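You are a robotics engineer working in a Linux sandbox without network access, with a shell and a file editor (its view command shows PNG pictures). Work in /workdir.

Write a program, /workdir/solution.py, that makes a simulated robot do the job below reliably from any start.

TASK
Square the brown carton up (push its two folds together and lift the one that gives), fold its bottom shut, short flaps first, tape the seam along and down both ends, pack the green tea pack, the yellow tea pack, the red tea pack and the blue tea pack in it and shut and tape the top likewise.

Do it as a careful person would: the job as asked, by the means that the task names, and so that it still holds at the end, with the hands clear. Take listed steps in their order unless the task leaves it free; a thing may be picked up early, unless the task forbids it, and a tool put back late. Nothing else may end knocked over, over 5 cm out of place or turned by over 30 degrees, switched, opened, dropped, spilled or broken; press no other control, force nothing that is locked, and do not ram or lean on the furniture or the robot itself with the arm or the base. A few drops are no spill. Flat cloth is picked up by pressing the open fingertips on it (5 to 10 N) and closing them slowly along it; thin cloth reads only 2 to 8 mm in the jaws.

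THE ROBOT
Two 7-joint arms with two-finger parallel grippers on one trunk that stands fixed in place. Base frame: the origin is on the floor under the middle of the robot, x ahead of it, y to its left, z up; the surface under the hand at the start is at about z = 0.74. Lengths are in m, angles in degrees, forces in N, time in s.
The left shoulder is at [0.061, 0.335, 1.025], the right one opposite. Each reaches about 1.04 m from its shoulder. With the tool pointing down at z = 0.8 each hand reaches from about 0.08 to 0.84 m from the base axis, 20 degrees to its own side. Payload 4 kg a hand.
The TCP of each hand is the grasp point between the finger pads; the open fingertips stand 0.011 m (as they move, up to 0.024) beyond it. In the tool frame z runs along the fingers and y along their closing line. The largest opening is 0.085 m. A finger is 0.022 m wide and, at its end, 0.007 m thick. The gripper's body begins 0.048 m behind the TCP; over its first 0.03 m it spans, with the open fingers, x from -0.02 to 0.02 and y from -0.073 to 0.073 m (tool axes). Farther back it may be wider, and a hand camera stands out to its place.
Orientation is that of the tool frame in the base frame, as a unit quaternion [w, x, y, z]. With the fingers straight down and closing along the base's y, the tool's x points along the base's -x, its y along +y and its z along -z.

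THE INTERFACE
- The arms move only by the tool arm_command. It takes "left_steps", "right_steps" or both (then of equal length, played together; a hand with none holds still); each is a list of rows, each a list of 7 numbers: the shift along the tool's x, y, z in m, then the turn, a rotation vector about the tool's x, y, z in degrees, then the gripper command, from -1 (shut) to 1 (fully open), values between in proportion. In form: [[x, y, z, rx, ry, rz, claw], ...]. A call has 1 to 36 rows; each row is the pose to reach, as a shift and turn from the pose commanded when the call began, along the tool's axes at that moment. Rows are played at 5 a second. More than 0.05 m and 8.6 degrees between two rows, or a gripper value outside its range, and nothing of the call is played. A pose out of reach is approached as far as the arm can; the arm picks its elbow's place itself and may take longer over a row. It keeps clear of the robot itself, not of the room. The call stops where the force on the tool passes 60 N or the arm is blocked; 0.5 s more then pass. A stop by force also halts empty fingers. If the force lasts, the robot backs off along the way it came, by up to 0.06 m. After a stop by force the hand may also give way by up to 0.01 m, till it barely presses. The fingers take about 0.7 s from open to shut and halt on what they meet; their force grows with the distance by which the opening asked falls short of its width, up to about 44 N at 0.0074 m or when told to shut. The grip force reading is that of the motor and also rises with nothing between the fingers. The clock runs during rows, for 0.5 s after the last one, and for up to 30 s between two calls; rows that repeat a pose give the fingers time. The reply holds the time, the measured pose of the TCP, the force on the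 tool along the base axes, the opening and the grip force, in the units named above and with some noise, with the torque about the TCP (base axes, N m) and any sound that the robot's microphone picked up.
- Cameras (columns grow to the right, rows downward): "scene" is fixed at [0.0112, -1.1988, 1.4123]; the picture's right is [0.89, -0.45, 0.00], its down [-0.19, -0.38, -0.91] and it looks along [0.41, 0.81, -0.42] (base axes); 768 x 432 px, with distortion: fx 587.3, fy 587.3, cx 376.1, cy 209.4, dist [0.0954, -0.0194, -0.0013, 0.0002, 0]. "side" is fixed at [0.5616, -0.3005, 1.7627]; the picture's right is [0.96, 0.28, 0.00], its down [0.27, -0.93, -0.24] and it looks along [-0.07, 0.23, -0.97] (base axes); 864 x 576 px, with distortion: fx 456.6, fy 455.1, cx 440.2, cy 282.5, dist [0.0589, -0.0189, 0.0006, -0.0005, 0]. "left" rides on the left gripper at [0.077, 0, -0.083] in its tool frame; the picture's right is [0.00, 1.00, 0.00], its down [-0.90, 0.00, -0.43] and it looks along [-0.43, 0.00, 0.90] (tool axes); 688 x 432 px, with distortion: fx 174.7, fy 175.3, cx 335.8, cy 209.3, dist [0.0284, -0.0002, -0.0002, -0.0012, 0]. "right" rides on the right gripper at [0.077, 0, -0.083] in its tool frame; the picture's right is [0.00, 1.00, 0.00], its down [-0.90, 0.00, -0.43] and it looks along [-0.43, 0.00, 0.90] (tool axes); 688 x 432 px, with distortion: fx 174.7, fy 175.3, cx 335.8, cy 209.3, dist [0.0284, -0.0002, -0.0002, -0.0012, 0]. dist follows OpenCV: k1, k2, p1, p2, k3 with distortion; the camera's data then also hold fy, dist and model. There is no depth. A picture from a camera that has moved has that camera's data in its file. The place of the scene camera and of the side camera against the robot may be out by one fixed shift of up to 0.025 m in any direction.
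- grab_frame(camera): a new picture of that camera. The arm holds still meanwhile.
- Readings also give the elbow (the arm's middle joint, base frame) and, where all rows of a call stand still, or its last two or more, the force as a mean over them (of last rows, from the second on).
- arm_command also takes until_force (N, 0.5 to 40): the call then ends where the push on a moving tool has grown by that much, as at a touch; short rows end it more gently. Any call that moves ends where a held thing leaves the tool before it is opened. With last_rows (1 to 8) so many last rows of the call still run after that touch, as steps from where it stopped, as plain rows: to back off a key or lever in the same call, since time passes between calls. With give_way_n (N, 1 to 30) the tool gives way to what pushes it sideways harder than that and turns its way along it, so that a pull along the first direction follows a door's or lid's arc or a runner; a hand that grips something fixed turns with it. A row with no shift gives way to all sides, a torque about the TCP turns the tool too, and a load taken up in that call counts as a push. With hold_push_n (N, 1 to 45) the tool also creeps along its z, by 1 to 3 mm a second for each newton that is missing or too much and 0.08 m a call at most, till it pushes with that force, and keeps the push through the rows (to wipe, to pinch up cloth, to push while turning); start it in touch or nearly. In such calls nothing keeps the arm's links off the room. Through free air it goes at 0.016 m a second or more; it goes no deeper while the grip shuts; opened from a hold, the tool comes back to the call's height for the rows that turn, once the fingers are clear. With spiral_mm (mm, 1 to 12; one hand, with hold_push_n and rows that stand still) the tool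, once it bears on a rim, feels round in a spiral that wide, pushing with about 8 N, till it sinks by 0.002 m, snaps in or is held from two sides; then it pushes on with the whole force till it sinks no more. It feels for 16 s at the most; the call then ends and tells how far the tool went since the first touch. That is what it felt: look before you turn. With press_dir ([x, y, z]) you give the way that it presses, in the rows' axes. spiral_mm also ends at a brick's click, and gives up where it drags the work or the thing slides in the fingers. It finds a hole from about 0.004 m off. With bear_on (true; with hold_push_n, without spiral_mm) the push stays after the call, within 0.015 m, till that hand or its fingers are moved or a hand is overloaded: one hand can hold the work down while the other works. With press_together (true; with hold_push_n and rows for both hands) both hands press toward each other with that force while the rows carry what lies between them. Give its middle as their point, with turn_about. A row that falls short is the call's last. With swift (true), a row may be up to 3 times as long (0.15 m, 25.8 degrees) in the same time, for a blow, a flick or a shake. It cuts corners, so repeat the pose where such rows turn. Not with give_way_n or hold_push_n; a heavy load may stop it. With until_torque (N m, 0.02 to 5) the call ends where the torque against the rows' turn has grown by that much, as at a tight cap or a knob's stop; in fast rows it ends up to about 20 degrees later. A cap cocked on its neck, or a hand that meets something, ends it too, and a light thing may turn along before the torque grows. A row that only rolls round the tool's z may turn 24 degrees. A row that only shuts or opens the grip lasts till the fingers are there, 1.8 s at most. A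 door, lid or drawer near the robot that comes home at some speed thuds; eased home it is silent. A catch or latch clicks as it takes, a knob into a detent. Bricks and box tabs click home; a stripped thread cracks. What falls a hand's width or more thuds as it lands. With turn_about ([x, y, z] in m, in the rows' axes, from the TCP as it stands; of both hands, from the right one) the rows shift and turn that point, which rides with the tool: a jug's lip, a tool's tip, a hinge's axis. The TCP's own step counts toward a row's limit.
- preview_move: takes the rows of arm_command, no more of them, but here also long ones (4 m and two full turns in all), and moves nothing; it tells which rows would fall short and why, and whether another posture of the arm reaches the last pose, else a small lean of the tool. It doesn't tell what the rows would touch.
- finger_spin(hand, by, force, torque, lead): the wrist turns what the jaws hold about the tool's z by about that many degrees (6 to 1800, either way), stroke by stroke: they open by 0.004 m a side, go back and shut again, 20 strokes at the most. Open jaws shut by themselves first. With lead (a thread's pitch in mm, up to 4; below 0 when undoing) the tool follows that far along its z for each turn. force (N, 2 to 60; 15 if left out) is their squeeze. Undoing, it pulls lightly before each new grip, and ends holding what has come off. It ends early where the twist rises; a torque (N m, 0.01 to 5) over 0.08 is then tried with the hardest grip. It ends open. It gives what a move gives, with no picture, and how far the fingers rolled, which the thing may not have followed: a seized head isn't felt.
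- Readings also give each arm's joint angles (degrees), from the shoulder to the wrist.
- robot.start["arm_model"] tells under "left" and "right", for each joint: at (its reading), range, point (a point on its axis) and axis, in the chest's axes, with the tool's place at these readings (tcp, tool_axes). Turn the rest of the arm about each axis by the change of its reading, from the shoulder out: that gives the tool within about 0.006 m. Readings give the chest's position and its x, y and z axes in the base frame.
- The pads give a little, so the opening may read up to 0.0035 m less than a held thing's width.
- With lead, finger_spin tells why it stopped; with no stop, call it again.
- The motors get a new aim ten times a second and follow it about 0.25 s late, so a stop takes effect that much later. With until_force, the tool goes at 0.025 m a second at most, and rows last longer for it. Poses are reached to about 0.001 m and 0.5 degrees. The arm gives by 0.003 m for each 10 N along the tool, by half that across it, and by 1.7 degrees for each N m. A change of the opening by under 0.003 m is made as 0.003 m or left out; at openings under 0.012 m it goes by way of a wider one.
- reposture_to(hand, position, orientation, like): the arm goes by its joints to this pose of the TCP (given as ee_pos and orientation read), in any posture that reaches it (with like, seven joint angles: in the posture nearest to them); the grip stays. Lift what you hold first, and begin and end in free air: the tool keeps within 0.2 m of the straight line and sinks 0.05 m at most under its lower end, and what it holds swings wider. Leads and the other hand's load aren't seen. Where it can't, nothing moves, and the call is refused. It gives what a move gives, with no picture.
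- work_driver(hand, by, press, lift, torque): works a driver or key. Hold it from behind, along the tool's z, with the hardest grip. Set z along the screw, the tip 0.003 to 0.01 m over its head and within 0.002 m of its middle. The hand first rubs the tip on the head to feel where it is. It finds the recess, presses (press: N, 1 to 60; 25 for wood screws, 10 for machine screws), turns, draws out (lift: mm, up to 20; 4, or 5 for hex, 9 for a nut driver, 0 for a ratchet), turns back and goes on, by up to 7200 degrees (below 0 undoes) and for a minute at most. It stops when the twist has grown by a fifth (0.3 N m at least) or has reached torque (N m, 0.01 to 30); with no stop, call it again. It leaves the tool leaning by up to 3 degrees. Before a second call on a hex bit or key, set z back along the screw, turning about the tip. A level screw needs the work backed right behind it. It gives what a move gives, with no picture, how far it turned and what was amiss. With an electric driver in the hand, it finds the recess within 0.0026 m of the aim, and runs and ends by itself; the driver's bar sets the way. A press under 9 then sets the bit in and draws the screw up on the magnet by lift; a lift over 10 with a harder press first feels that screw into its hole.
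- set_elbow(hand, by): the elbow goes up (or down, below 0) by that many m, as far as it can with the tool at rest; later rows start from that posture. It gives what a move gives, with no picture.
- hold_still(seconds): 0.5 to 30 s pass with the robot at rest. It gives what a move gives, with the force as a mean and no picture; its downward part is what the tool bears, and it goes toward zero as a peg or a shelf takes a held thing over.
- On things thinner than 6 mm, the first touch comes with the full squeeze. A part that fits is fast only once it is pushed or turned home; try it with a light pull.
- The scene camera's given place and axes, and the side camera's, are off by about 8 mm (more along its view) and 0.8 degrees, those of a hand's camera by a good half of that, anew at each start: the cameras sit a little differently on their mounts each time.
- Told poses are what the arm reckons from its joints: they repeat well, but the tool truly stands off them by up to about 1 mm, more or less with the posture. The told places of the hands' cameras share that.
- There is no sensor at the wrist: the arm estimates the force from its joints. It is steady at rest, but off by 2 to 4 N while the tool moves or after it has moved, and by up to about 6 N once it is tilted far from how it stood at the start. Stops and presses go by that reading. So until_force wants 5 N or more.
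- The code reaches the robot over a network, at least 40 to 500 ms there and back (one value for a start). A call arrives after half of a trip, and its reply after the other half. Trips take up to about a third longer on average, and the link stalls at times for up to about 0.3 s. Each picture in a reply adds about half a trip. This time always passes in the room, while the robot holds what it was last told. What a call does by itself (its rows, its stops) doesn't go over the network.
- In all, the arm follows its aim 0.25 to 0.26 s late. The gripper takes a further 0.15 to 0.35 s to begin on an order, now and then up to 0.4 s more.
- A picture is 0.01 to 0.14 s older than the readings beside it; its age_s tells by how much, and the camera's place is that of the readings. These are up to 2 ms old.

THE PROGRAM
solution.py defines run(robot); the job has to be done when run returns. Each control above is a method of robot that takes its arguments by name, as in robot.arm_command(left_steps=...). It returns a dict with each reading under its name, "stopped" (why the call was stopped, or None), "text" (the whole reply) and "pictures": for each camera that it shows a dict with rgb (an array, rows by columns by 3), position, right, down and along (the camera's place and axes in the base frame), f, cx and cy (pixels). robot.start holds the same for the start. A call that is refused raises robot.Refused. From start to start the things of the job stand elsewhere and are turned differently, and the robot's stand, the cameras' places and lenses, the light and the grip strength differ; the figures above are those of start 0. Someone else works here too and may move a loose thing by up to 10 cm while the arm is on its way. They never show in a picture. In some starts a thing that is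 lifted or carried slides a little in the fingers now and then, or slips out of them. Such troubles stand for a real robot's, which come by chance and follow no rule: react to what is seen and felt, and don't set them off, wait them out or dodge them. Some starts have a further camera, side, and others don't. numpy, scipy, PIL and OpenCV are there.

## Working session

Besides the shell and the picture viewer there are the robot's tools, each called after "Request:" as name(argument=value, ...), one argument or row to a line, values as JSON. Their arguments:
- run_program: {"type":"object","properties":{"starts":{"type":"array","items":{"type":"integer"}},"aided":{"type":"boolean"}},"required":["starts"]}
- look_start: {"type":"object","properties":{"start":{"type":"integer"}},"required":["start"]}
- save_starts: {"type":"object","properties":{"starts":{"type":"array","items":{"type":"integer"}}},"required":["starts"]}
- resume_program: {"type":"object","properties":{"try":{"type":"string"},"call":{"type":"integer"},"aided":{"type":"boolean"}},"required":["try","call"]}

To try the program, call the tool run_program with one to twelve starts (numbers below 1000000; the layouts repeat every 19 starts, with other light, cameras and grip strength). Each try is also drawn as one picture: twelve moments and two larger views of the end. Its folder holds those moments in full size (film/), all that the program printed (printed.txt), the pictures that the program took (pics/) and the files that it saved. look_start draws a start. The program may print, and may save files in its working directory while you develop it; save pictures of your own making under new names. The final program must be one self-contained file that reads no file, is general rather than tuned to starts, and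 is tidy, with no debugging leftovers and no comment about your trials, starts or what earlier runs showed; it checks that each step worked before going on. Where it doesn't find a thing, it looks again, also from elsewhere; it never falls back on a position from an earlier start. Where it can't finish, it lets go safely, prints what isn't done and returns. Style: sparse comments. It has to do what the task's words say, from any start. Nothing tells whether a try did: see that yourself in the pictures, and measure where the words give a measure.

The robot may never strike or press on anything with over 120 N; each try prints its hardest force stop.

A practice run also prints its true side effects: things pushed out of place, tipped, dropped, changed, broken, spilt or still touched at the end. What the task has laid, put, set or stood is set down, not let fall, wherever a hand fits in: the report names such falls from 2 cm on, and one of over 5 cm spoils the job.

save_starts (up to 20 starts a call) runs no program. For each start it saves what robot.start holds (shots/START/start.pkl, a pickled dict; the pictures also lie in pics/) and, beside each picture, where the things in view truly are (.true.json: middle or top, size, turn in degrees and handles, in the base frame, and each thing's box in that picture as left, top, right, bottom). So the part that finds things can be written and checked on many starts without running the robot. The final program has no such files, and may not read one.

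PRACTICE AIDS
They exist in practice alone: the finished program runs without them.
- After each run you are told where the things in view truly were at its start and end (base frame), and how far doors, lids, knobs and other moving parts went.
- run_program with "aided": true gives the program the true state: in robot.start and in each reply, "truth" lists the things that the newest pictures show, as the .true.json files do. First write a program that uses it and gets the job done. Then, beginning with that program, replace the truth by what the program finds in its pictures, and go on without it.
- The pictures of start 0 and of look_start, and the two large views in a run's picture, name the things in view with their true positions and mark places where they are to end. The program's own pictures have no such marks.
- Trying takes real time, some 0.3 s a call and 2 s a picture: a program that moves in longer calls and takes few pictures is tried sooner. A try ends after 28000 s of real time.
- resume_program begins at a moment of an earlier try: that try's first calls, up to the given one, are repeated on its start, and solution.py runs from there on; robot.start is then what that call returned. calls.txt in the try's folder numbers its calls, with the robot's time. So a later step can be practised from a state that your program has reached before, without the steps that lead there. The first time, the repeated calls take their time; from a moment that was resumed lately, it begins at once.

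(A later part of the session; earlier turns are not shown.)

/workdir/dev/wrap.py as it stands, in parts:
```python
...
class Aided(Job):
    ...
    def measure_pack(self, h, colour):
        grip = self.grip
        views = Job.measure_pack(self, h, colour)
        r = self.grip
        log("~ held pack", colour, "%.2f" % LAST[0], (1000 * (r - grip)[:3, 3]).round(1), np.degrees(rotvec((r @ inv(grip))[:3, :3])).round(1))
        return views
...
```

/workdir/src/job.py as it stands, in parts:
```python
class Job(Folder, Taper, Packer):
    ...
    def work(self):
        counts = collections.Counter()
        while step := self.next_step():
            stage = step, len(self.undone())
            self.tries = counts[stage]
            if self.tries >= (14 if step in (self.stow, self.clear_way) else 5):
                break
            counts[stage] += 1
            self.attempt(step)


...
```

```bash
cd /workdir && for s in 16 108 110 101; do echo $s; grep -E "clasp:4|held pack|stow:14|bring:14" runs/067_start$s/log.txt | sed -E 's/ \[[0-9]+\]//; s/\|.*//' | cut -c1-70 | tr '\n' ';' | sed 's/held pack/\n/g' | cut -c1-230; echo; done
```

```text
16
197 clasp:4 R:F0,-2,2 g69.2 s6 ;199 clasp:4 R:F0,-1,0 g68.8 s9 ;200 stow:14 R:F0,-2,-1 g68.8 s10 ;251 clasp:4 L:F0,-1,0 g69.2 s7 ;252 bring:14 L:F1,1,-3 g69.2 s7 ;~ 
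 yellow 0.68 [0. 0. 0.] [0. 0. 0.];271 clasp:4 R:F0,2,1 g69.2 s5 ;273 clasp:4 R:F-1,1,1 g68.8 s9 ;274 stow:14 R:F1,0,-1 g68.8 s9 ;320 clasp:4 R:F2,-1,-3 g51.1 s7 ;321 bring:14 R:F1,0,-3 g51.1 s8 ;~ 
 yellow 0.70 [-5.4  0.9  4.5] [0.  3.8 0. ];340 clasp:4 R:F1,0,2 g69.2 s7 ;342 clasp:4 R:F1,0,2 g68.8 s9 ;343 stow:14 R:F0,0,-1 g68.8 s9 ;~ 
 yellow 0.37 [-0.  -0.2  8.9] [ 3.8 -0.  -0. ];362 clasp:4 R:F1,1,1 g69.2 s5 ;364 clasp:4 R:F1,0,3 g68.8 s9 ;365 stow:14 R:e0,-1,-74 F1,1,-1 g64.8 s0 ;366 stow:14 L:F-1,1,-1 g82.8 s0 R:F1,0,0 g64.8 s0 ;411 clasp:4 R:F0,0,-1 g69.2 

108
198 clasp:4 R:F-3,-2,4 g68.7 s12 ;199 stow:14 R:F-1,0,-1 g68.7 s12 ;227 clasp:4 R:F-1,0,0 g68.7 s11 ;228 stow:14 R:F-1,-1,-2 g68.7 s11 ;272 clasp:4 R:F-1,0,0 g68.7 s11 ;273 stow:14 R:F-2,0,0 g68.7 s11 ;~ 
 yellow 0.69 [0. 0. 0.] [0. 0. 0.];292 clasp:4 L:F-1,0,1 g50.8 s15 ;293 bring:14 L:F-1,0,0 g50.8 s14 ;~ 
 red 0.69 [0. 0. 0.] [0. 0. 0.];312 clasp:4 R:F-2,0,2 g68.7 s11 ;313 stow:14 R:F-2,-1,-2 g68.7 s11 ;364 clasp:4 R:F-1,-1,0 g68.7 s11 ;365 stow:14 R:F-1,-1,-4 g68.7 s11 ;

110
29 clasp:4 L:F1,0,3 g68.8 s8 ;30 bring:14 L:e0,-1,2 F2,1,1 g69.2 s0 ;60 clasp:4 L:F2,0,2 g68.8 s9 ;61 bring:14 L:F1,1,-2 g68.8 s8 ;~ 
 green 0.71 [0. 0. 0.] [0. 0. 0.];78 clasp:4 L:F2,1,2 g68.8 s9 ;79 bring:14 L:F-1,1,1 g68.8 s9 ;~ 
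 red 0.74 [0. 0. 0.] [0. 0. 0.];262 clasp:4 R:F0,0,0 g68.8 s9 ;263 stow:14 R:F0,1,0 g68.8 s9 ;357 clasp:4 R:F0,1,1 g68.8 s11 ;358 stow:14 R:F-1,1,-1 g68.8 s11 ;411 clasp:4 L:F2,-1,2 g69.2 s9 ;412 bring:14 L:F2,-2,0 g69.2 s8 ;~ 
 red 0.84 [0. 0. 0.] [0. 0. 0.];429 clasp:4 R:F0,2,1 g68.8 s9 ;430 stow:14 R:F0,1,-1 g68.8 s9 ;458 clasp:4 R:F-2,1,2 g68.8 s9 ;459 stow:14 R:F-1,0,-1 g68.8 s8 ;

101
198 clasp:4 R:F0,0,3 g69.3 s6 ;200 clasp:4 R:F1,1,1 g69.3 s7 ;201 stow:14 R:e-2,-1,1 F0,0,-1 g69.3 s8 ;229 clasp:4 R:F-1,0,1 g69.3 s6 ;231 clasp:4 R:F0,0,1 g69.3 s8 ;232 stow:14 R:F1,0,-2 g69.3 s8 ;262 clasp:4 R:F1,0,2 g56.3 s20 ;
 yellow 0.41 [-9.3  0.9 -2.1] [ 0.  -6.7 -0. ];280 clasp:4 R:F0,1,2 g51.6 s6 ;282 clasp:4 R:F0,1,2 g51.3 s10 ;283 bring:14 R:F0,0,-2 g51.3 s10 ;~ 
 yellow 0.85 [-3.3  0.6 -5. ] [-0.  -2.7  0. ];300 clasp:4 R:F0,1,0 g69.3 s6 ;302 clasp:4 R:F0,1,0 g69.3 s8 ;303 stow:14 R:F0,0,-1 g69.3 s8 ;~ 
 yellow 0.42 [-1.2 -0.3 -1.4] [-2.2 -0.   0. ];322 clasp:4 R:F0,0,0 g69.3 s4 ;324 clasp:4 R:F0,0,0 g69.3 s8 ;325 stow:14 R:F0,1,-2 g69.3 s8 ;
```

```bash
cd /workdir && sed -i 's/(14 if step in (self.stow, self.clear_way) else 5)/(24 if step in (self.stow, self.clear_way) else 5)/' src/job.py && rm -rf tmp/src_067 && cp -r src tmp/src_067 && ./mk && tail -1 solution.py && df -h /workdir | tail -1
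```

```text
DEV = {}
/dev/vda        252G  7.8G   74G  10% /
```

Request:
run_program(
  starts=[113,114,115,116,117,118,119],
)

```text
start 113: the program ran to its end; ended at 821 s after 396 calls; force stops 0; side effects: none; picture: runs/068_start113/film.png
truly, at the start (base frame, m): brown carton middle [0.495, -0.165, 0.742], turned -99.0 degrees; tea pack middle [0.347, 0.006, 0.78], turned -178.0 degrees; brown carton inside top [0.451, -0.158, 0.813], turned -99.0 degrees; tea pack middle [0.53, 0.144, 0.78], turned -96.0 degrees; tea pack middle [0.633, 0.176, 0.78], turned -82.0 degrees; tea pack middle [0.605, 0.039, 0.78], turned 132.0 degrees; brown carton back wall middle [0.473, -0.303, 0.751], turned to 178.0 degrees (shut 90.0, open 0.0); brown carton back bottom flap middle [0.388, -0.29, 0.751], turned to 0.0 degrees (shut 90.0, open 0.0); brown carton back top flap middle [0.558, -0.317, 0.751], turned to 0.0 degrees (shut 90.0, open 0.0); brown carton left wall middle [0.499, -0.135, 0.748], turned to 2.0 degrees (shut 90.0, open 0.0); brown carton front bottom flap middle [0.409, -0.152, 0.742], turned to 0.0 degrees (shut 90.0, open 0.0); brown carton front top flap middle [0.58, -0.179, 0.742], turned to 0.0 degrees (shut 90.0, open 0.0); brown carton left bottom flap middle [0.418, -0.123, 0.748], turned to 0.0 degrees (shut 90.0, open 0.0); brown carton left top flap middle [0.581, -0.148, 0.748], turned to 0.0 degrees (shut 90.0, open 0.0); red tape gun middle [0.602, -0.511, 0.769], turned 7.0 degrees; carton leaflet middle [0.864, -0.14, 0.873], turned -85.0 degrees
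truly, at the end (base frame, m): brown carton middle [0.473, -0.266, 0.792], turned -155.0 degrees; tea pack middle [0.504, -0.206, 0.787], turned -155.0 degrees; brown carton inside top [0.443, -0.2, 0.748], turned -155.0 degrees; tea pack middle [0.415, -0.251, 0.787], turned -155.0 degrees; tea pack middle [0.476, -0.148, 0.787], turned 24.0 degrees; tea pack middle [0.387, -0.191, 0.787], turned 25.0 degrees; brown carton right top flap middle [0.383, -0.228, 0.839], turned to 90.0 degrees (shut 90.0, open 0.0); brown carton left top flap middle [0.503, -0.172, 0.839], turned to 90.0 degrees (shut 90.0, open 0.0); brown carton front top flap middle [0.458, -0.233, 0.843], turned to 90.3 degrees (shut 90.0, open 0.0); brown carton back top flap middle [0.428, -0.168, 0.843], turned to 90.3 degrees (shut 90.0, open 0.0); brown carton right wall middle [0.35, -0.243, 0.792], turned to 89.9 degrees (shut 90.0, open 0.0); brown carton left wall middle [0.535, -0.157, 0.792], turned to 89.9 degrees (shut 90.0, open 0.0); brown carton back wall middle [0.413, -0.135, 0.792], turned to 90.1 degrees (shut 90.0, open 0.0); brown carton left bottom flap middle [0.503, -0.172, 0.745], turned to 89.7 degrees (shut 90.0, open 0.0); brown carton front bottom flap middle [0.458, -0.233, 0.742], turned to 90.0 degrees (shut 90.0, open 0.0); brown carton back bottom flap middle [0.428, -0.168, 0.742], turned to 90.0 degrees (shut 90.0, open 0.0)
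truly, parts that move: brown carton back wall turns from 90 (shut) to 0 (open) degrees: 178 at the start, 45 to 178 on the way, 90.1 at the end; brown carton back bottom flap turns from 90 (shut) to 0 (open) degrees: 0 at the start, 0 to 90.3 on the way, 90 at the end; brown carton back top flap turns from 90 (shut) to 0 (open) degrees: 0 at the start, -0.5 to 90.3 on the way, 90.3 at the end; brown carton left wall turns from 90 (shut) to 0 (open) degrees: 2 at the start, 2 to 135 on the way, 89.9 at the end; brown carton front bottom flap turns from 90 (shut) to 0 (open) degrees: 0 at the start, 0 to 90.3 on the way, 90 at the end; brown carton front top flap turns from 90 (shut) to 0 (open) degrees: 0 at the start, -0.1 to 90.3 on the way, 90.3 at the end; brown carton left bottom flap turns from 90 (shut) to 0 (open) degrees: 0 at the start, 0 to 90 on the way, 89.7 at the end; brown carton left top flap turns from 90 (shut) to 0 (open) degrees: 0 at the start, -3.8 to 90.7 on the way, 90 at the end

start 114: the program ran to its end; ended at 809 s after 368 calls; force stops 0; side effects: none; picture: runs/068_start114/film.png
truly, at the start (base frame, m): brown carton middle [0.527, -0.166, 0.742], turned -83.0 degrees; tea pack middle [0.366, -0.013, 0.78], turned 149.0 degrees; brown carton inside top [0.483, -0.171, 0.813], turned -83.0 degrees; tea pack middle [0.356, 0.114, 0.78], turned -166.0 degrees; tea pack middle [0.501, 0.018, 0.78], turned -63.0 degrees; tea pack middle [0.626, 0.01, 0.78], turned -125.0 degrees; brown carton left bottom flap middle [0.442, -0.145, 0.748], turned to 0.0 degrees (shut 90.0, open 0.0); brown carton front bottom flap middle [0.441, -0.176, 0.742], turned to 0.0 degrees (shut 90.0, open 0.0); brown carton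 back bottom flap middle [0.458, -0.315, 0.751], turned to 0.0 degrees (shut 90.0, open 0.0); brown carton left wall middle [0.524, -0.136, 0.748], turned to 2.0 degrees (shut 90.0, open 0.0); brown carton back wall middle [0.544, -0.305, 0.751], turned to 178.0 degrees (shut 90.0, open 0.0); brown carton right bottom flap middle [0.465, -0.344, 0.744], turned to -0.0 degrees (shut 90.0, open 0.0); brown carton left top flap middle [0.605, -0.126, 0.748], turned to 0.0 degrees (shut 90.0, open 0.0); brown carton right wall middle [0.547, -0.335, 0.744], turned to 2.0 degrees (shut 90.0, open 0.0); brown carton front top flap middle [0.613, -0.155, 0.742], turned to 0.0 degrees (shut 90.0, open 0.0); brown carton back top flap middle [0.629, -0.294, 0.751], turned to 0.0 degrees (shut 90.0, open 0.0)
truly, at the end (base frame, m): brown carton middle [0.451, -0.267, 0.792], turned -151.0 degrees; tea pack middle [0.476, -0.204, 0.787], turned -151.0 degrees; brown carton inside top [0.416, -0.204, 0.748], turned -151.0 degrees; tea pack middle [0.389, -0.254, 0.787], turned -152.0 degrees; tea pack middle [0.446, -0.15, 0.787], turned -152.0 degrees; tea pack middle [0.358, -0.196, 0.787], turned 29.0 degrees; brown carton right top flap middle [0.358, -0.236, 0.839], turned to 90.0 degrees (shut 90.0, open 0.0); brown carton left top flap middle [0.474, -0.172, 0.839], turned to 90.0 degrees (shut 90.0, open 0.0); brown carton back top flap middle [0.399, -0.172, 0.843], turned to 90.3 degrees (shut 90.0, open 0.0); brown carton front top flap middle [0.434, -0.236, 0.843], turned to 90.3 degrees (shut 90.0, open 0.0); brown carton right wall middle [0.327, -0.253, 0.792], turned to 89.9 degrees (shut 90.0, open 0.0); brown carton left wall middle [0.505, -0.155, 0.792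], turned to 89.9 degrees (shut 90.0, open 0.0); brown carton back wall middle [0.382, -0.141, 0.792], turned to 90.1 degrees (shut 90.0, open 0.0); brown carton left bottom flap middle [0.474, -0.172, 0.745], turned to 89.7 degrees (shut 90.0, open 0.0); brown carton back bottom flap middle [0.399, -0.172, 0.742], turned to 90.0 degrees (shut 90.0, open 0.0); brown carton front bottom flap middle [0.434, -0.236, 0.742], turned to 90.0 degrees (shut 90.0, open 0.0)
truly, parts that move: brown carton left bottom flap turns from 90 (shut) to 0 (open) degrees: 0 at the start, 0 to 90 on the way, 89.7 at the end; brown carton front bottom flap turns from 90 (shut) to 0 (open) degrees: 0 at the start, -0.2 to 90.3 on the way, 90 at the end; brown carton back bottom flap turns from 90 (shut) to 0 (open) degrees: 0 at the start, 0 to 90.3 on the way, 90 at the end; brown carton left wall turns from 90 (shut) to 0 (open) degrees: 2 at the start, 2 to 135 on the way, 89.9 at the end; brown carton back wall turns from 90 (shut) to 0 (open) degrees: 178 at the start, 45 to 178 on the way, 90.1 at the end; brown carton right bottom flap turns from 90 (shut) to 0 (open) degrees: -0 at the start, -0 to 90.1 on the way, 89.7 at the end; brown carton left top flap turns from 90 (shut) to 0 (open) degrees: 0 at the start, -3.8 to 90.1 on the way, 90 at the end; brown carton right wall turns from 90 (shut) to 0 (open) degrees: 2 at the start, 2 to 135 on the way, 89.9 at the end

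start 115: the program ran to its end; ended at 685 s after 363 calls; force stops 0; side effects: none; picture: runs/068_start115/film.png
truly, at the start (base frame, m): brown carton middle [0.534, -0.214, 0.742], turned -98.0 degrees; tea pack middle [0.434, -0.024, 0.78], turned -58.0 degrees; brown carton inside top [0.49, -0.208, 0.813], turned -98.0 degrees; tea pack middle [0.413, 0.08, 0.78], turned -121.0 degrees; tea pack middle [0.553, -0.01, 0.78], turned 153.0 degrees; tea pack middle [0.554, 0.093, 0.78], turned 49.0 degrees; brown carton back bottom flap middle [0.43, -0.342, 0.751], turned to 0.0 degrees (shut 90.0, open 0.0); brown carton back wall middle [0.516, -0.353, 0.751], turned to 178.0 degrees (shut 90.0, open 0.0); brown carton front bottom flap middle [0.449, -0.203, 0.742], turned to 0.0 degrees (shut 90.0, open 0.0); brown carton right bottom flap middle [0.43, -0.372, 0.744], turned to -0.0 degrees (shut 90.0, open 0.0); brown carton left bottom flap middle [0.457, -0.174, 0.748], turned to 0.0 degrees (shut 90.0, open 0.0); brown carton left wall middle [0.539, -0.185, 0.748], turned to 2.0 degrees (shut 90.0, open 0.0); brown carton back top flap middle [0.601, -0.365, 0.751], turned to 0.0 degrees (shut 90.0, open 0.0); brown carton front top flap middle [0.62, -0.226, 0.742], turned to 0.0 degrees (shut 90.0, open 0.0); brown carton left top flap middle [0.62, -0.196, 0.748], turned to 0.0 degrees (shut 90.0, open 0.0); carton leaflet middle [0.804, -0.121, 0.873], turned -71.0 degrees
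truly, at the end (base frame, m): brown carton middle [0.516, -0.283, 0.792], turned -163.0 degrees; tea pack middle [0.554, -0.229, 0.787], turned -163.0 degrees; brown carton inside top [0.494, -0.214, 0.748], turned -163.0 degrees; tea pack middle [0.458, -0.257, 0.787], turned -164.0 degrees; tea pack middle [0.536, -0.169, 0.787], turned 16.0 degrees; tea pack middle [0.441, -0.197, 0.787], turned -163.0 degrees; brown carton left top flap middle [0.558, -0.195, 0.839], turned to 90.0 degrees (shut 90.0, open 0.0); brown carton right top flap middle [0.431, -0.234, 0.839], turned to 90.0 degrees (shut 90.0, open 0.0); brown carton back top flap middle [0.484, -0.18, 0.843], turned to 90.3 degrees (shut 90.0, open 0.0); brown carton front top flap middle [0.505, -0.249, 0.843], turned to 90.3 degrees (shut 90.0, open 0.0); brown carton right wall middle [0.397, -0.244, 0.792], turned to 89.9 degrees (shut 90.0, open 0.0); brown carton left wall middle [0.592, -0.184, 0.792], turned to 89.9 degrees (shut 90.0, open 0.0); brown carton back wall middle [0.473, -0.146, 0.792], turned to 90.1 degrees (shut 90.0, open 0.0); brown carton left bottom flap middle [0.558, -0.195, 0.745], turned to 89.7 degrees (shut 90.0, open 0.0); carton leaflet middle [0.804, -0.121, 0.873], turned -71.0 degrees; brown carton back bottom flap middle [0.484, -0.18, 0.742], turned to 90.0 degrees (shut 90.0, open 0.0)
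truly, parts that move: brown carton back bottom flap turns from 90 (shut) to 0 (open) degrees: 0 at the start, 0 to 90.3 on the way, 90 at the end; brown carton back wall turns from 90 (shut) to 0 (open) degrees: 178 at the start, 45 to 178 on the way, 90.1 at the end; brown carton front bottom flap turns from 90 (shut) to 0 (open) degrees: 0 at the start, -0.3 to 90.3 on the way, 90 at the end; brown carton right bottom flap turns from 90 (shut) to 0 (open) degrees: -0 at the start, -0 to 90 on the way, 89.7 at the end; brown carton left bottom flap turns from 90 (shut) to 0 (open) degrees: 0 at the start, 0 to 90 on the way, 89.7 at the end; brown carton left wall turns from 90 (shut) to 0 (open) degrees: 2 at the start, 2 to 135 on the way, 89.9 at the end; brown carton back top flap turns from 90 (shut) to 0 (open) degrees: 0 at the start, -0.6 to 90.3 on the way, 90.3 at the end; brown carton front top flap turns from 90 (shut) to 0 (open) degrees: 0 at the start, -0.5 to 90.3 on the way, 90.3 at the end

start 116: the program ran to its end; ended at 764 s after 387 calls; force stops 0; side effects: none; picture: runs/068_start116/film.png
truly, at the start (base frame, m): brown carton middle [0.506, -0.21, 0.742], turned -109.0 degrees; tea pack middle [0.45, 0.047, 0.78], turned -92.0 degrees; brown carton inside top [0.464, -0.195, 0.814], turned -109.0 degrees; tea pack middle [0.428, 0.142, 0.78], turned 43.0 degrees; tea pack middle [0.615, 0.017, 0.78], turned -89.0 degrees; tea pack middle [0.557, 0.148, 0.78], turned -167.0 degrees; brown carton left wall middle [0.515, -0.181, 0.748], turned to 2.0 degrees (shut 90.0, open 0.0); brown carton left bottom flap middle [0.437, -0.154, 0.748], turned to 0.0 degrees (shut 90.0, open 0.0); brown carton left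 top flap middle [0.594, -0.208, 0.748], turned to 0.0 degrees (shut 90.0, open 0.0); brown carton front bottom flap middle [0.424, -0.182, 0.742], turned to -0.0 degrees (shut 90.0, open 0.0); brown carton front top flap middle [0.588, -0.237, 0.742], turned to -0.0 degrees (shut 90.0, open 0.0); brown carton back wall middle [0.461, -0.342, 0.751], turned to 178.0 degrees (shut 90.0, open 0.0); brown carton back bottom flap middle [0.379, -0.314, 0.751], turned to 0.0 degrees (shut 90.0, open 0.0); brown carton back top flap middle [0.542, -0.37, 0.751], turned to 0.0 degrees (shut 90.0, open 0.0); brown carton right bottom flap middle [0.373, -0.344, 0.744], turned to -0.0 degrees (shut 90.0, open 0.0); carton leaflet middle [0.848, -0.141, 0.873], turned -90.0 degrees
truly, at the end (base frame, m): brown carton middle [0.474, -0.264, 0.792], turned -154.0 degrees; tea pack middle [0.505, -0.207, 0.787], turned -155.0 degrees; brown carton inside top [0.443, -0.199, 0.748], turned -154.0 degrees; tea pack middle [0.411, -0.248, 0.787], turned 24.0 degrees; tea pack middle [0.479, -0.148, 0.787], turned 25.0 degrees; tea pack middle [0.388, -0.189, 0.787], turned 26.0 degrees; brown carton left top flap middle [0.503, -0.17, 0.839], turned to 90.0 degrees (shut 90.0, open 0.0); brown carton right top flap middle [0.384, -0.227, 0.839], turned to 90.0 degrees (shut 90.0, open 0.0); brown carton back top flap middle [0.428, -0.166, 0.843], turned to 90.3 degrees (shut 90.0, open 0.0); brown carton front top flap middle [0.459, -0.231, 0.843], turned to 90.3 degrees (shut 90.0, open 0.0); brown carton left wall middle [0.535, -0.155, 0.792], turned to 89.9 degrees (shut 90.0, open 0.0); brown carton right wall middle [0.351, -0.243, 0.792], turned to 89.9 degrees (shut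 90.0, open 0.0); brown carton back wall middle [0.412, -0.134, 0.792], turned to 90.1 degrees (shut 90.0, open 0.0); brown carton left bottom flap middle [0.503, -0.17, 0.745], turned to 89.7 degrees (shut 90.0, open 0.0); brown carton back bottom flap middle [0.428, -0.166, 0.742], turned to 90.0 degrees (shut 90.0, open 0.0); brown carton front bottom flap middle [0.459, -0.231, 0.742], turned to 90.0 degrees (shut 90.0, open 0.0)
truly, parts that move: brown carton left wall turns from 90 (shut) to 0 (open) degrees: 2 at the start, 2 to 135 on the way, 89.9 at the end; brown carton left bottom flap turns from 90 (shut) to 0 (open) degrees: 0 at the start, 0 to 90 on the way, 89.7 at the end; brown carton left top flap turns from 90 (shut) to 0 (open) degrees: 0 at the start, -5.3 to 90 on the way, 90 at the end; brown carton front bottom flap turns from 90 (shut) to 0 (open) degrees: -0 at the start, -0.1 to 90.4 on the way, 90 at the end; brown carton front top flap turns from 90 (shut) to 0 (open) degrees: -0 at the start, -0.8 to 90.3 on the way, 90.3 at the end; brown carton back wall turns from 90 (shut) to 0 (open) degrees: 178 at the start, 45 to 178 on the way, 90.1 at the end; brown carton back bottom flap turns from 90 (shut) to 0 (open) degrees: 0 at the start, 0 to 90.4 on the way, 90 at the end; brown carton back top flap turns from 90 (shut) to 0 (open) degrees: 0 at the start, -0.6 to 90.3 on the way, 90.3 at the end

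start 117: the program ran to its end; ended at 886 s after 430 calls; force stops 0; side effects: none; picture: runs/068_start117/film.png
truly, at the start (base frame, m): brown carton middle [0.536, -0.111, 0.742], turned -84.0 degrees; tea pack middle [0.38, 0.045, 0.78], turned -107.0 degrees; brown carton inside top [0.492, -0.116, 0.814], turned -84.0 degrees; tea pack middle [0.52, 0.156, 0.78], turned -60.0 degrees; tea pack middle [0.515, 0.067, 0.78], turned -6.0 degrees; tea pack middle [0.685, 0.134, 0.78], turned -105.0 degrees; brown carton back bottom flap middle [0.464, -0.259, 0.751], turned to 0.0 degrees (shut 90.0, open 0.0); brown carton left bottom flap middle [0.451, -0.089, 0.748], turned to 0.0 degrees (shut 90.0, open 0.0); brown carton front bottom flap middle [0.45, -0.12, 0.742], turned to -0.0 degrees (shut 90.0, open 0.0); brown carton left wall middle [0.533, -0.081, 0.748], turned to 2.0 degrees (shut 90.0, open 0.0); brown carton back wall middle [0.55, -0.251, 0.751], turned to 178.0 degrees (shut 90.0, open 0.0); brown carton left top flap middle [0.615, -0.073, 0.748], turned to 0.0 degrees (shut 90.0, open 0.0); brown carton back top flap middle [0.636, -0.242, 0.751], turned to 0.0 degrees (shut 90.0, open 0.0); brown carton front top flap middle [0.622, -0.103, 0.742], turned to -0.0 degrees (shut 90.0, open 0.0); red tape gun middle [0.533, -0.443, 0.769], turned 10.0 degrees
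truly, at the end (base frame, m): brown carton middle [0.476, -0.263, 0.792], turned -153.0 degrees; tea pack middle [0.504, -0.201, 0.787], turned -152.0 degrees; brown carton inside top [0.443, -0.199, 0.748], turned -153.0 degrees; tea pack middle [0.415, -0.248, 0.787], turned -153.0 degrees; tea pack middle [0.474, -0.144, 0.787], turned -153.0 degrees; tea pack middle [0.385, -0.193, 0.787], turned 28.0 degrees; brown carton left top flap middle [0.502, -0.168, 0.839], turned to 90.0 degrees (shut 90.0, open 0.0); brown carton right top flap middle [0.384, -0.229, 0.839], turned to 90.0 degrees (shut 90.0, open 0.0); brown carton back top flap middle [0.426, -0.167, 0.843], turned to 90.3 degrees (shut 90.0, open 0.0); brown carton front top flap middle [0.46, -0.231, 0.843], turned to 90.3 degrees (shut 90.0, open 0.0); brown carton right wall middle [0.353, -0.245, 0.792], turned to 89.9 degrees (shut 90.0, open 0.0); brown carton left wall middle [0.534, -0.152, 0.792], turned to 89.9 degrees (shut 90.0, open 0.0); brown carton back wall middle [0.41, -0.135, 0.792], turned to 90.1 degrees (shut 90.0, open 0.0); brown carton left bottom flap middle [0.502, -0.168, 0.745], turned to 89.7 degrees (shut 90.0, open 0.0); brown carton back bottom flap middle [0.426, -0.167, 0.742], turned to 90.0 degrees (shut 90.0, open 0.0); brown carton front bottom flap middle [0.46, -0.231, 0.742], turned to 90.0 degrees (shut 90.0, open 0.0)
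truly, parts that move: brown carton back bottom flap turns from 90 (shut) to 0 (open) degrees: 0 at the start, 0 to 90.3 on the way, 90 at the end; brown carton left bottom flap turns from 90 (shut) to 0 (open) degrees: 0 at the start, 0 to 90 on the way, 89.7 at the end; brown carton front bottom flap turns from 90 (shut) to 0 (open) degrees: -0 at the start, -0.3 to 90.4 on the way, 90 at the end; brown carton left wall turns from 90 (shut) to 0 (open) degrees: 2 at the start, 2 to 135 on the way, 89.9 at the end; brown carton back wall turns from 90 (shut) to 0 (open) degrees: 178 at the start, 45 to 178 on the way, 90.1 at the end; brown carton left top flap turns from 90 (shut) to 0 (open) degrees: 0 at the start, -5.6 to 90 on the way, 90 at the end; brown carton back top flap turns from 90 (shut) to 0 (open) degrees: 0 at the start, -0.2 to 90.4 on the way, 90.3 at the end; brown carton front top flap turns from 90 (shut) to 0 (open) degrees: -0 at the start, -1 to 90.3 on the way, 90.3 at the end

start 118: the program ran to its end; ended at 828 s after 425 calls; force stops 0; side effects: none; picture: runs/068_start118/film.png
truly, at the start (base frame, m): brown carton middle [0.486, -0.102, 0.742], turned -72.0 degrees; tea pack middle [0.525, 0.117, 0.78], turned 69.0 degrees; brown carton inside top [0.444, -0.115, 0.813], turned -72.0 degrees; tea pack middle [0.464, 0.214, 0.78], turned -102.0 degrees; tea pack middle [0.431, 0.081, 0.78], turned -73.0 degrees; tea pack middle [0.744, 0.189, 0.78], turned -65.0 degrees; brown carton left bottom flap middle [0.398, -0.098, 0.748], turned to 0.0 degrees (shut 90.0, open 0.0); brown carton front bottom flap middle [0.404, -0.128, 0.742], turned to 0.0 degrees (shut 90.0, open 0.0); brown carton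 left wall middle [0.477, -0.073, 0.748], turned to 2.0 degrees (shut 90.0, open 0.0); brown carton back bottom flap middle [0.446, -0.261, 0.751], turned to 0.0 degrees (shut 90.0, open 0.0); brown carton back wall middle [0.528, -0.235, 0.751], turned to 178.0 degrees (shut 90.0, open 0.0); brown carton right bottom flap middle [0.459, -0.289, 0.744], turned to -0.0 degrees (shut 90.0, open 0.0); brown carton left top flap middle [0.556, -0.048, 0.748], turned to 0.0 degrees (shut 90.0, open 0.0); brown carton right wall middle [0.537, -0.264, 0.744], turned to 2.0 degrees (shut 90.0, open 0.0); brown carton front top flap middle [0.568, -0.076, 0.742], turned to 0.0 degrees (shut 90.0, open 0.0); brown carton back top flap middle [0.611, -0.209, 0.751], turned to 0.0 degrees (shut 90.0, open 0.0)
truly, at the end (base frame, m): brown carton middle [0.522, -0.268, 0.792], turned -162.0 degrees; tea pack middle [0.563, -0.216, 0.787], turned 18.0 degrees; brown carton inside top [0.5, -0.199, 0.748], turned -162.0 degrees; tea pack middle [0.468, -0.242, 0.787], turned -163.0 degrees; tea pack middle [0.539, -0.152, 0.787], turned 17.0 degrees; tea pack middle [0.445, -0.182, 0.787], turned -162.0 degrees; brown carton left top flap middle [0.563, -0.179, 0.839], turned to 90.0 degrees (shut 90.0, open 0.0); brown carton right top flap middle [0.437, -0.22, 0.839], turned to 90.0 degrees (shut 90.0, open 0.0); brown carton back top flap middle [0.489, -0.165, 0.843], turned to 90.3 degrees (shut 90.0, open 0.0); brown carton front top flap middle [0.511, -0.234, 0.843], turned to 90.3 degrees (shut 90.0, open 0.0); brown carton left wall middle [0.597, -0.168, 0.792], turned to 89.9 degrees (shut 90.0, open 0.0); brown carton right wall middle [0.403, -0.231, 0.792],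 turned to 89.9 degrees (shut 90.0, open 0.0); brown carton back wall middle [0.478, -0.131, 0.792], turned to 90.1 degrees (shut 90.0, open 0.0); brown carton left bottom flap middle [0.563, -0.179, 0.745], turned to 89.7 degrees (shut 90.0, open 0.0); carton leaflet middle [0.809, -0.147, 0.873], turned -83.0 degrees; brown carton back bottom flap middle [0.489, -0.165, 0.742], turned to 90.0 degrees (shut 90.0, open 0.0)
truly, parts that move: brown carton left bottom flap turns from 90 (shut) to 0 (open) degrees: 0 at the start, 0 to 90 on the way, 89.7 at the end; brown carton front bottom flap turns from 90 (shut) to 0 (open) degrees: 0 at the start, -0.5 to 90.3 on the way, 90 at the end; brown carton left wall turns from 90 (shut) to 0 (open) degrees: 2 at the start, 2 to 135 on the way, 89.9 at the end; brown carton back bottom flap turns from 90 (shut) to 0 (open) degrees: 0 at the start, 0 to 90.3 on the way, 90 at the end; brown carton back wall turns from 90 (shut) to 0 (open) degrees: 178 at the start, 45 to 178 on the way, 90.1 at the end; brown carton right bottom flap turns from 90 (shut) to 0 (open) degrees: -0 at the start, -0 to 90 on the way, 89.7 at the end; brown carton left top flap turns from 90 (shut) to 0 (open) degrees: 0 at the start, -4.8 to 90 on the way, 90 at the end; brown carton right wall turns from 90 (shut) to 0 (open) degrees: 2 at the start, 2 to 135 on the way, 89.9 at the end

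start 119: the program ran to its end; ended at 1059 s after 486 calls; force stops 0; side effects: none; picture: runs/068_start119/film.png
truly, at the start (base frame, m): brown carton middle [0.502, -0.096, 0.742], turned -72.0 degrees; tea pack middle [0.699, 0.227, 0.78], turned 80.0 degrees; brown carton inside top [0.459, -0.111, 0.814], turned -72.0 degrees; tea pack middle [0.715, 0.12, 0.78], turned -53.0 degrees; tea pack middle [0.537, 0.082, 0.78], turned -58.0 degrees; tea pack middle [0.628, 0.119, 0.78], turned -90.0 degrees; brown carton back bottom flap middle [0.464, -0.256, 0.751], turned to 0.0 degrees (shut 90.0, open 0.0); brown carton left bottom flap middle [0.414, -0.094, 0.748], turned to 0.0 degrees (shut 90.0, open 0.0); brown carton front bottom flap middle [0.42, -0.124, 0.742], turned to -0.0 degrees (shut 90.0, open 0.0); brown carton back wall middle [0.546, -0.229, 0.751], turned to 178.0 degrees (shut 90.0, open 0.0); brown carton left wall middle [0.492, -0.068, 0.748], turned to 2.0 degrees (shut 90.0, open 0.0); brown carton right bottom flap middle [0.477, -0.284, 0.744], turned to -0.0 degrees (shut 90.0, open 0.0); brown carton right wall middle [0.555, -0.258, 0.744], turned to 2.0 degrees (shut 90.0, open 0.0); brown carton left top flap middle [0.571, -0.042, 0.748], turned to 0.0 degrees (shut 90.0, open 0.0); brown carton back top flap middle [0.628, -0.202, 0.751], turned to 0.0 degrees (shut 90.0, open 0.0); brown carton front top flap middle [0.584, -0.069, 0.742], turned to -0.0 degrees (shut 90.0, open 0.0)
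truly, at the end (base frame, m): brown carton middle [0.523, -0.268, 0.792], turned -162.0 degrees; tea pack middle [0.562, -0.217, 0.787], turned 18.0 degrees; brown carton inside top [0.501, -0.2, 0.748], turned -162.0 degrees; tea pack middle [0.465, -0.243, 0.787], turned 17.0 degrees; tea pack middle [0.541, -0.153, 0.787], turned 17.0 degrees; tea pack middle [0.446, -0.183, 0.787], turned 18.0 degrees; brown carton left top flap middle [0.564, -0.18, 0.839], turned to 90.0 degrees (shut 90.0, open 0.0); brown carton right top flap middle [0.438, -0.22, 0.839], turned to 90.0 degrees (shut 90.0, open 0.0); brown carton back top flap middle [0.49, -0.166, 0.843], turned to 90.3 degrees (shut 90.0, open 0.0); brown carton front top flap middle [0.512, -0.234, 0.843], turned to 90.3 degrees (shut 90.0, open 0.0); brown carton right wall middle [0.404, -0.231, 0.792], turned to 89.8 degrees (shut 90.0, open 0.0); brown carton left wall middle [0.598, -0.169, 0.792], turned to 89.8 degrees (shut 90.0, open 0.0); brown carton back wall middle [0.479, -0.132, 0.792], turned to 90.2 degrees (shut 90.0, open 0.0); brown carton left bottom flap middle [0.564, -0.18, 0.745], turned to 89.7 degrees (shut 90.0, open 0.0); brown carton back bottom flap middle [0.49, -0.166, 0.742], turned to 90.0 degrees (shut 90.0, open 0.0); brown carton front bottom flap middle [0.512, -0.234, 0.742], turned to 90.0 degrees (shut 90.0, open 0.0)
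truly, parts that move: brown carton back bottom flap turns from 90 (shut) to 0 (open) degrees: 0 at the start, 0 to 90.3 on the way, 90 at the end; brown carton left bottom flap turns from 90 (shut) to 0 (open) degrees: 0 at the start, 0 to 90 on the way, 89.7 at the end; brown carton front bottom flap turns from 90 (shut) to 0 (open) degrees: -0 at the start, -0.5 to 90.3 on the way, 90 at the end; brown carton back wall turns from 90 (shut) to 0 (open) degrees: 178 at the start, 45 to 178 on the way, 90.2 at the end; brown carton left wall turns from 90 (shut) to 0 (open) degrees: 2 at the start, 2 to 135 on the way, 89.8 at the end; brown carton right bottom flap turns from 90 (shut) to 0 (open) degrees: -0 at the start, -0 to 90 on the way, 89.7 at the end; brown carton right wall turns from 90 (shut) to 0 (open) degrees: 2 at the start, 2 to 135 on the way, 89.8 at the end; brown carton left top flap turns from 90 (shut) to 0 (open) degrees: 0 at the start, -4.4 to 90 on the way, 90 at the end
stow: the green tea pack is not where it was
```

```bash
cd /workdir && ./sm 68
```

```text
runs/068_start113 surv lay_ open squa roll fold leng tape cros roll roll stow stow stow stow stow fold leng tape | repost 9 cpu 75
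   min score box 0.23 pack 0.34 gun 0.41 heldgun 0.38 heldpack 0.35 stowed 0.28 sweep 0.36 ################ ################
   17 ~ room 0.32 end 0.24 foot 0.77 packs -0.034 gun [ 0.58  -0.524] 7 g 0.35,0.01 y 0.53,0.14 r 0.63,0.18 b 0.61,0.04
   396 END []
runs/068_start114 surv lay_ open squa roll fold leng tape cros roll roll stow stow stow stow fold leng tape | repost 9 cpu 69
   min score box 0.22 pack 0.43 gun 0.47 heldgun 0.41 heldpack 0.54 stowed 0.28 sweep 0.38 ################ ################
   17 ~ room 0.26 end 0.19 foot 0.69 packs -0.054 gun [ 0.466 -0.57 ] 1 g 0.37,-0.01 y 0.36,0.11 r 0.50,0.02 b 0.63,0.01
   212 ~ MOVED aim right 2.7mm 0.2 then 2.0mm 0.2
   291 ~ MOVED aim left 0.4mm 0.2 then 0.3mm 0.2
   291 ~ MOVED aim right 2.7mm 0.2 then 2.5mm 0.2
   368 END []
runs/068_start115 surv lay_ open squa roll fold leng tape cros roll roll stow stow stow stow fold leng tape | repost 5 cpu 68
   min score box 0.21 pack 0.39 gun 0.46 heldgun 0.38 heldpack 0.57 stowed 0.32 sweep 0.26 ################ ################
   17 ~ room 0.37 end 0.19 foot 0.72 packs -0.063 gun [ 0.667 -0.566] -9 g 0.43,-0.02 y 0.41,0.08 r 0.55,-0.01 b 0.55,0.09
   363 END []
runs/068_start116 surv lay_ open squa roll fold leng tape cros roll roll stow stow stow stow stow fold leng tape | repost 9 cpu 74
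   min score box 0.18 pack 0.45 gun 0.40 heldgun 0.39 heldpack 0.46 stowed 0.27 sweep 0.28 ################ ################
   17 ~ room 0.32 end 0.24 foot 0.76 packs -0.024 gun [ 0.644 -0.553] 17 g 0.45,0.05 y 0.43,0.14 r 0.61,0.02 b 0.56,0.15
   219 ~ MOVED aim right 2.8mm 0.2 then 2.7mm 0.2
   387 END []
runs/068_start117 surv clea lay_ open squa roll fold leng tape cros roll roll stow stow stow stow stow fold leng tape | repost 17 cpu 80
   min score box 0.23 pack 0.40 gun 0.47 heldgun 0.43 heldpack 0.54 stowed 0.31 sweep 0.27 ################ ################
   19 ~ room 0.32 end 0.24 foot 0.76 packs 0.007 gun [ 0.509 -0.457] 9 g 0.38,0.05 y 0.52,0.16 r 0.52,0.07 b 0.69,0.14
   170 ~ held gun True 0.48 [-8.1  1.5 -2.4] [ -0.1 -14.1   0.3]
   415 ~ held gun True 0.48 [-7.3  1.5 -2.9] [ -0.1 -14.3   0.4]
   430 END []
runs/068_start118 surv lay_ open squa roll fold leng tape cros roll roll stow stow stow stow stow stow fold leng tape | repost 13 cpu 78
   min score box 0.23 pack 0.37 gun 0.48 heldgun 0.40 heldpack 0.49 stowed 0.32 sweep 0.35 ################ ################
   20 ~ room 0.37 end 0.29 foot 0.72 packs 0.040 gun [ 0.688 -0.49 ] 3 g 0.53,0.12 y 0.46,0.21 r 0.43,0.08 b 0.74,0.19
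   146 ~ held gun True 0.48 [-7.   2.  -5.4] [ -0.  -14.1   0.2]
   384 ~ held gun True 0.46 [-6.4  1.7 -3.9] [ -0.2 -10.1   0.4]
   398 ~ held gun True 0.44 [-5.2  1.6 -3.7] [ -0.1 -10.9   0.9]
   410 ~ held gun True 0.48 [-7.5  1.  -5.5] [ -0.1 -12.7   0.7]
   425 END []
runs/068_start119 surv clea lay_ open squa roll fold leng tape cros roll roll stow stow stow stow stow stow stow stow stow fold leng tape | repost 15 cpu 95
   min score box 0.24 pack 0.33 gun 0.46 heldgun 0.41 heldpack 0.41 stowed 0.28 sweep 0.24 ################ ################
   17 ~ room 0.37 end 0.29 foot 0.82 packs 0.042 gun [ 0.574 -0.408] -1 g 0.70,0.23 y 0.71,0.12 r 0.54,0.08 b 0.63,0.12
   168 ~ held gun True 0.51 [-5.7  2.8 -4.6] [ -0.1 -15.4   0.1]
   174 174 [403] release_gun:11 R:e8,0,-7 F-2,-1,1 g60.0 m0 >right hand out of reach, approached as far as the arm can: row 2 (row 2: joint 4 at its end (1 is at the shoulder); 
   217 !! stow the green tea pack is not where it was
   231 ~ FOUND green [0.649 0.213 0.78 ] [0. 0. 1.]  
   471 ~ held gun True 0.45 [-7.6 -0.6 -5.2] [  0.2 -12.1   1.9]
   486 END []
```

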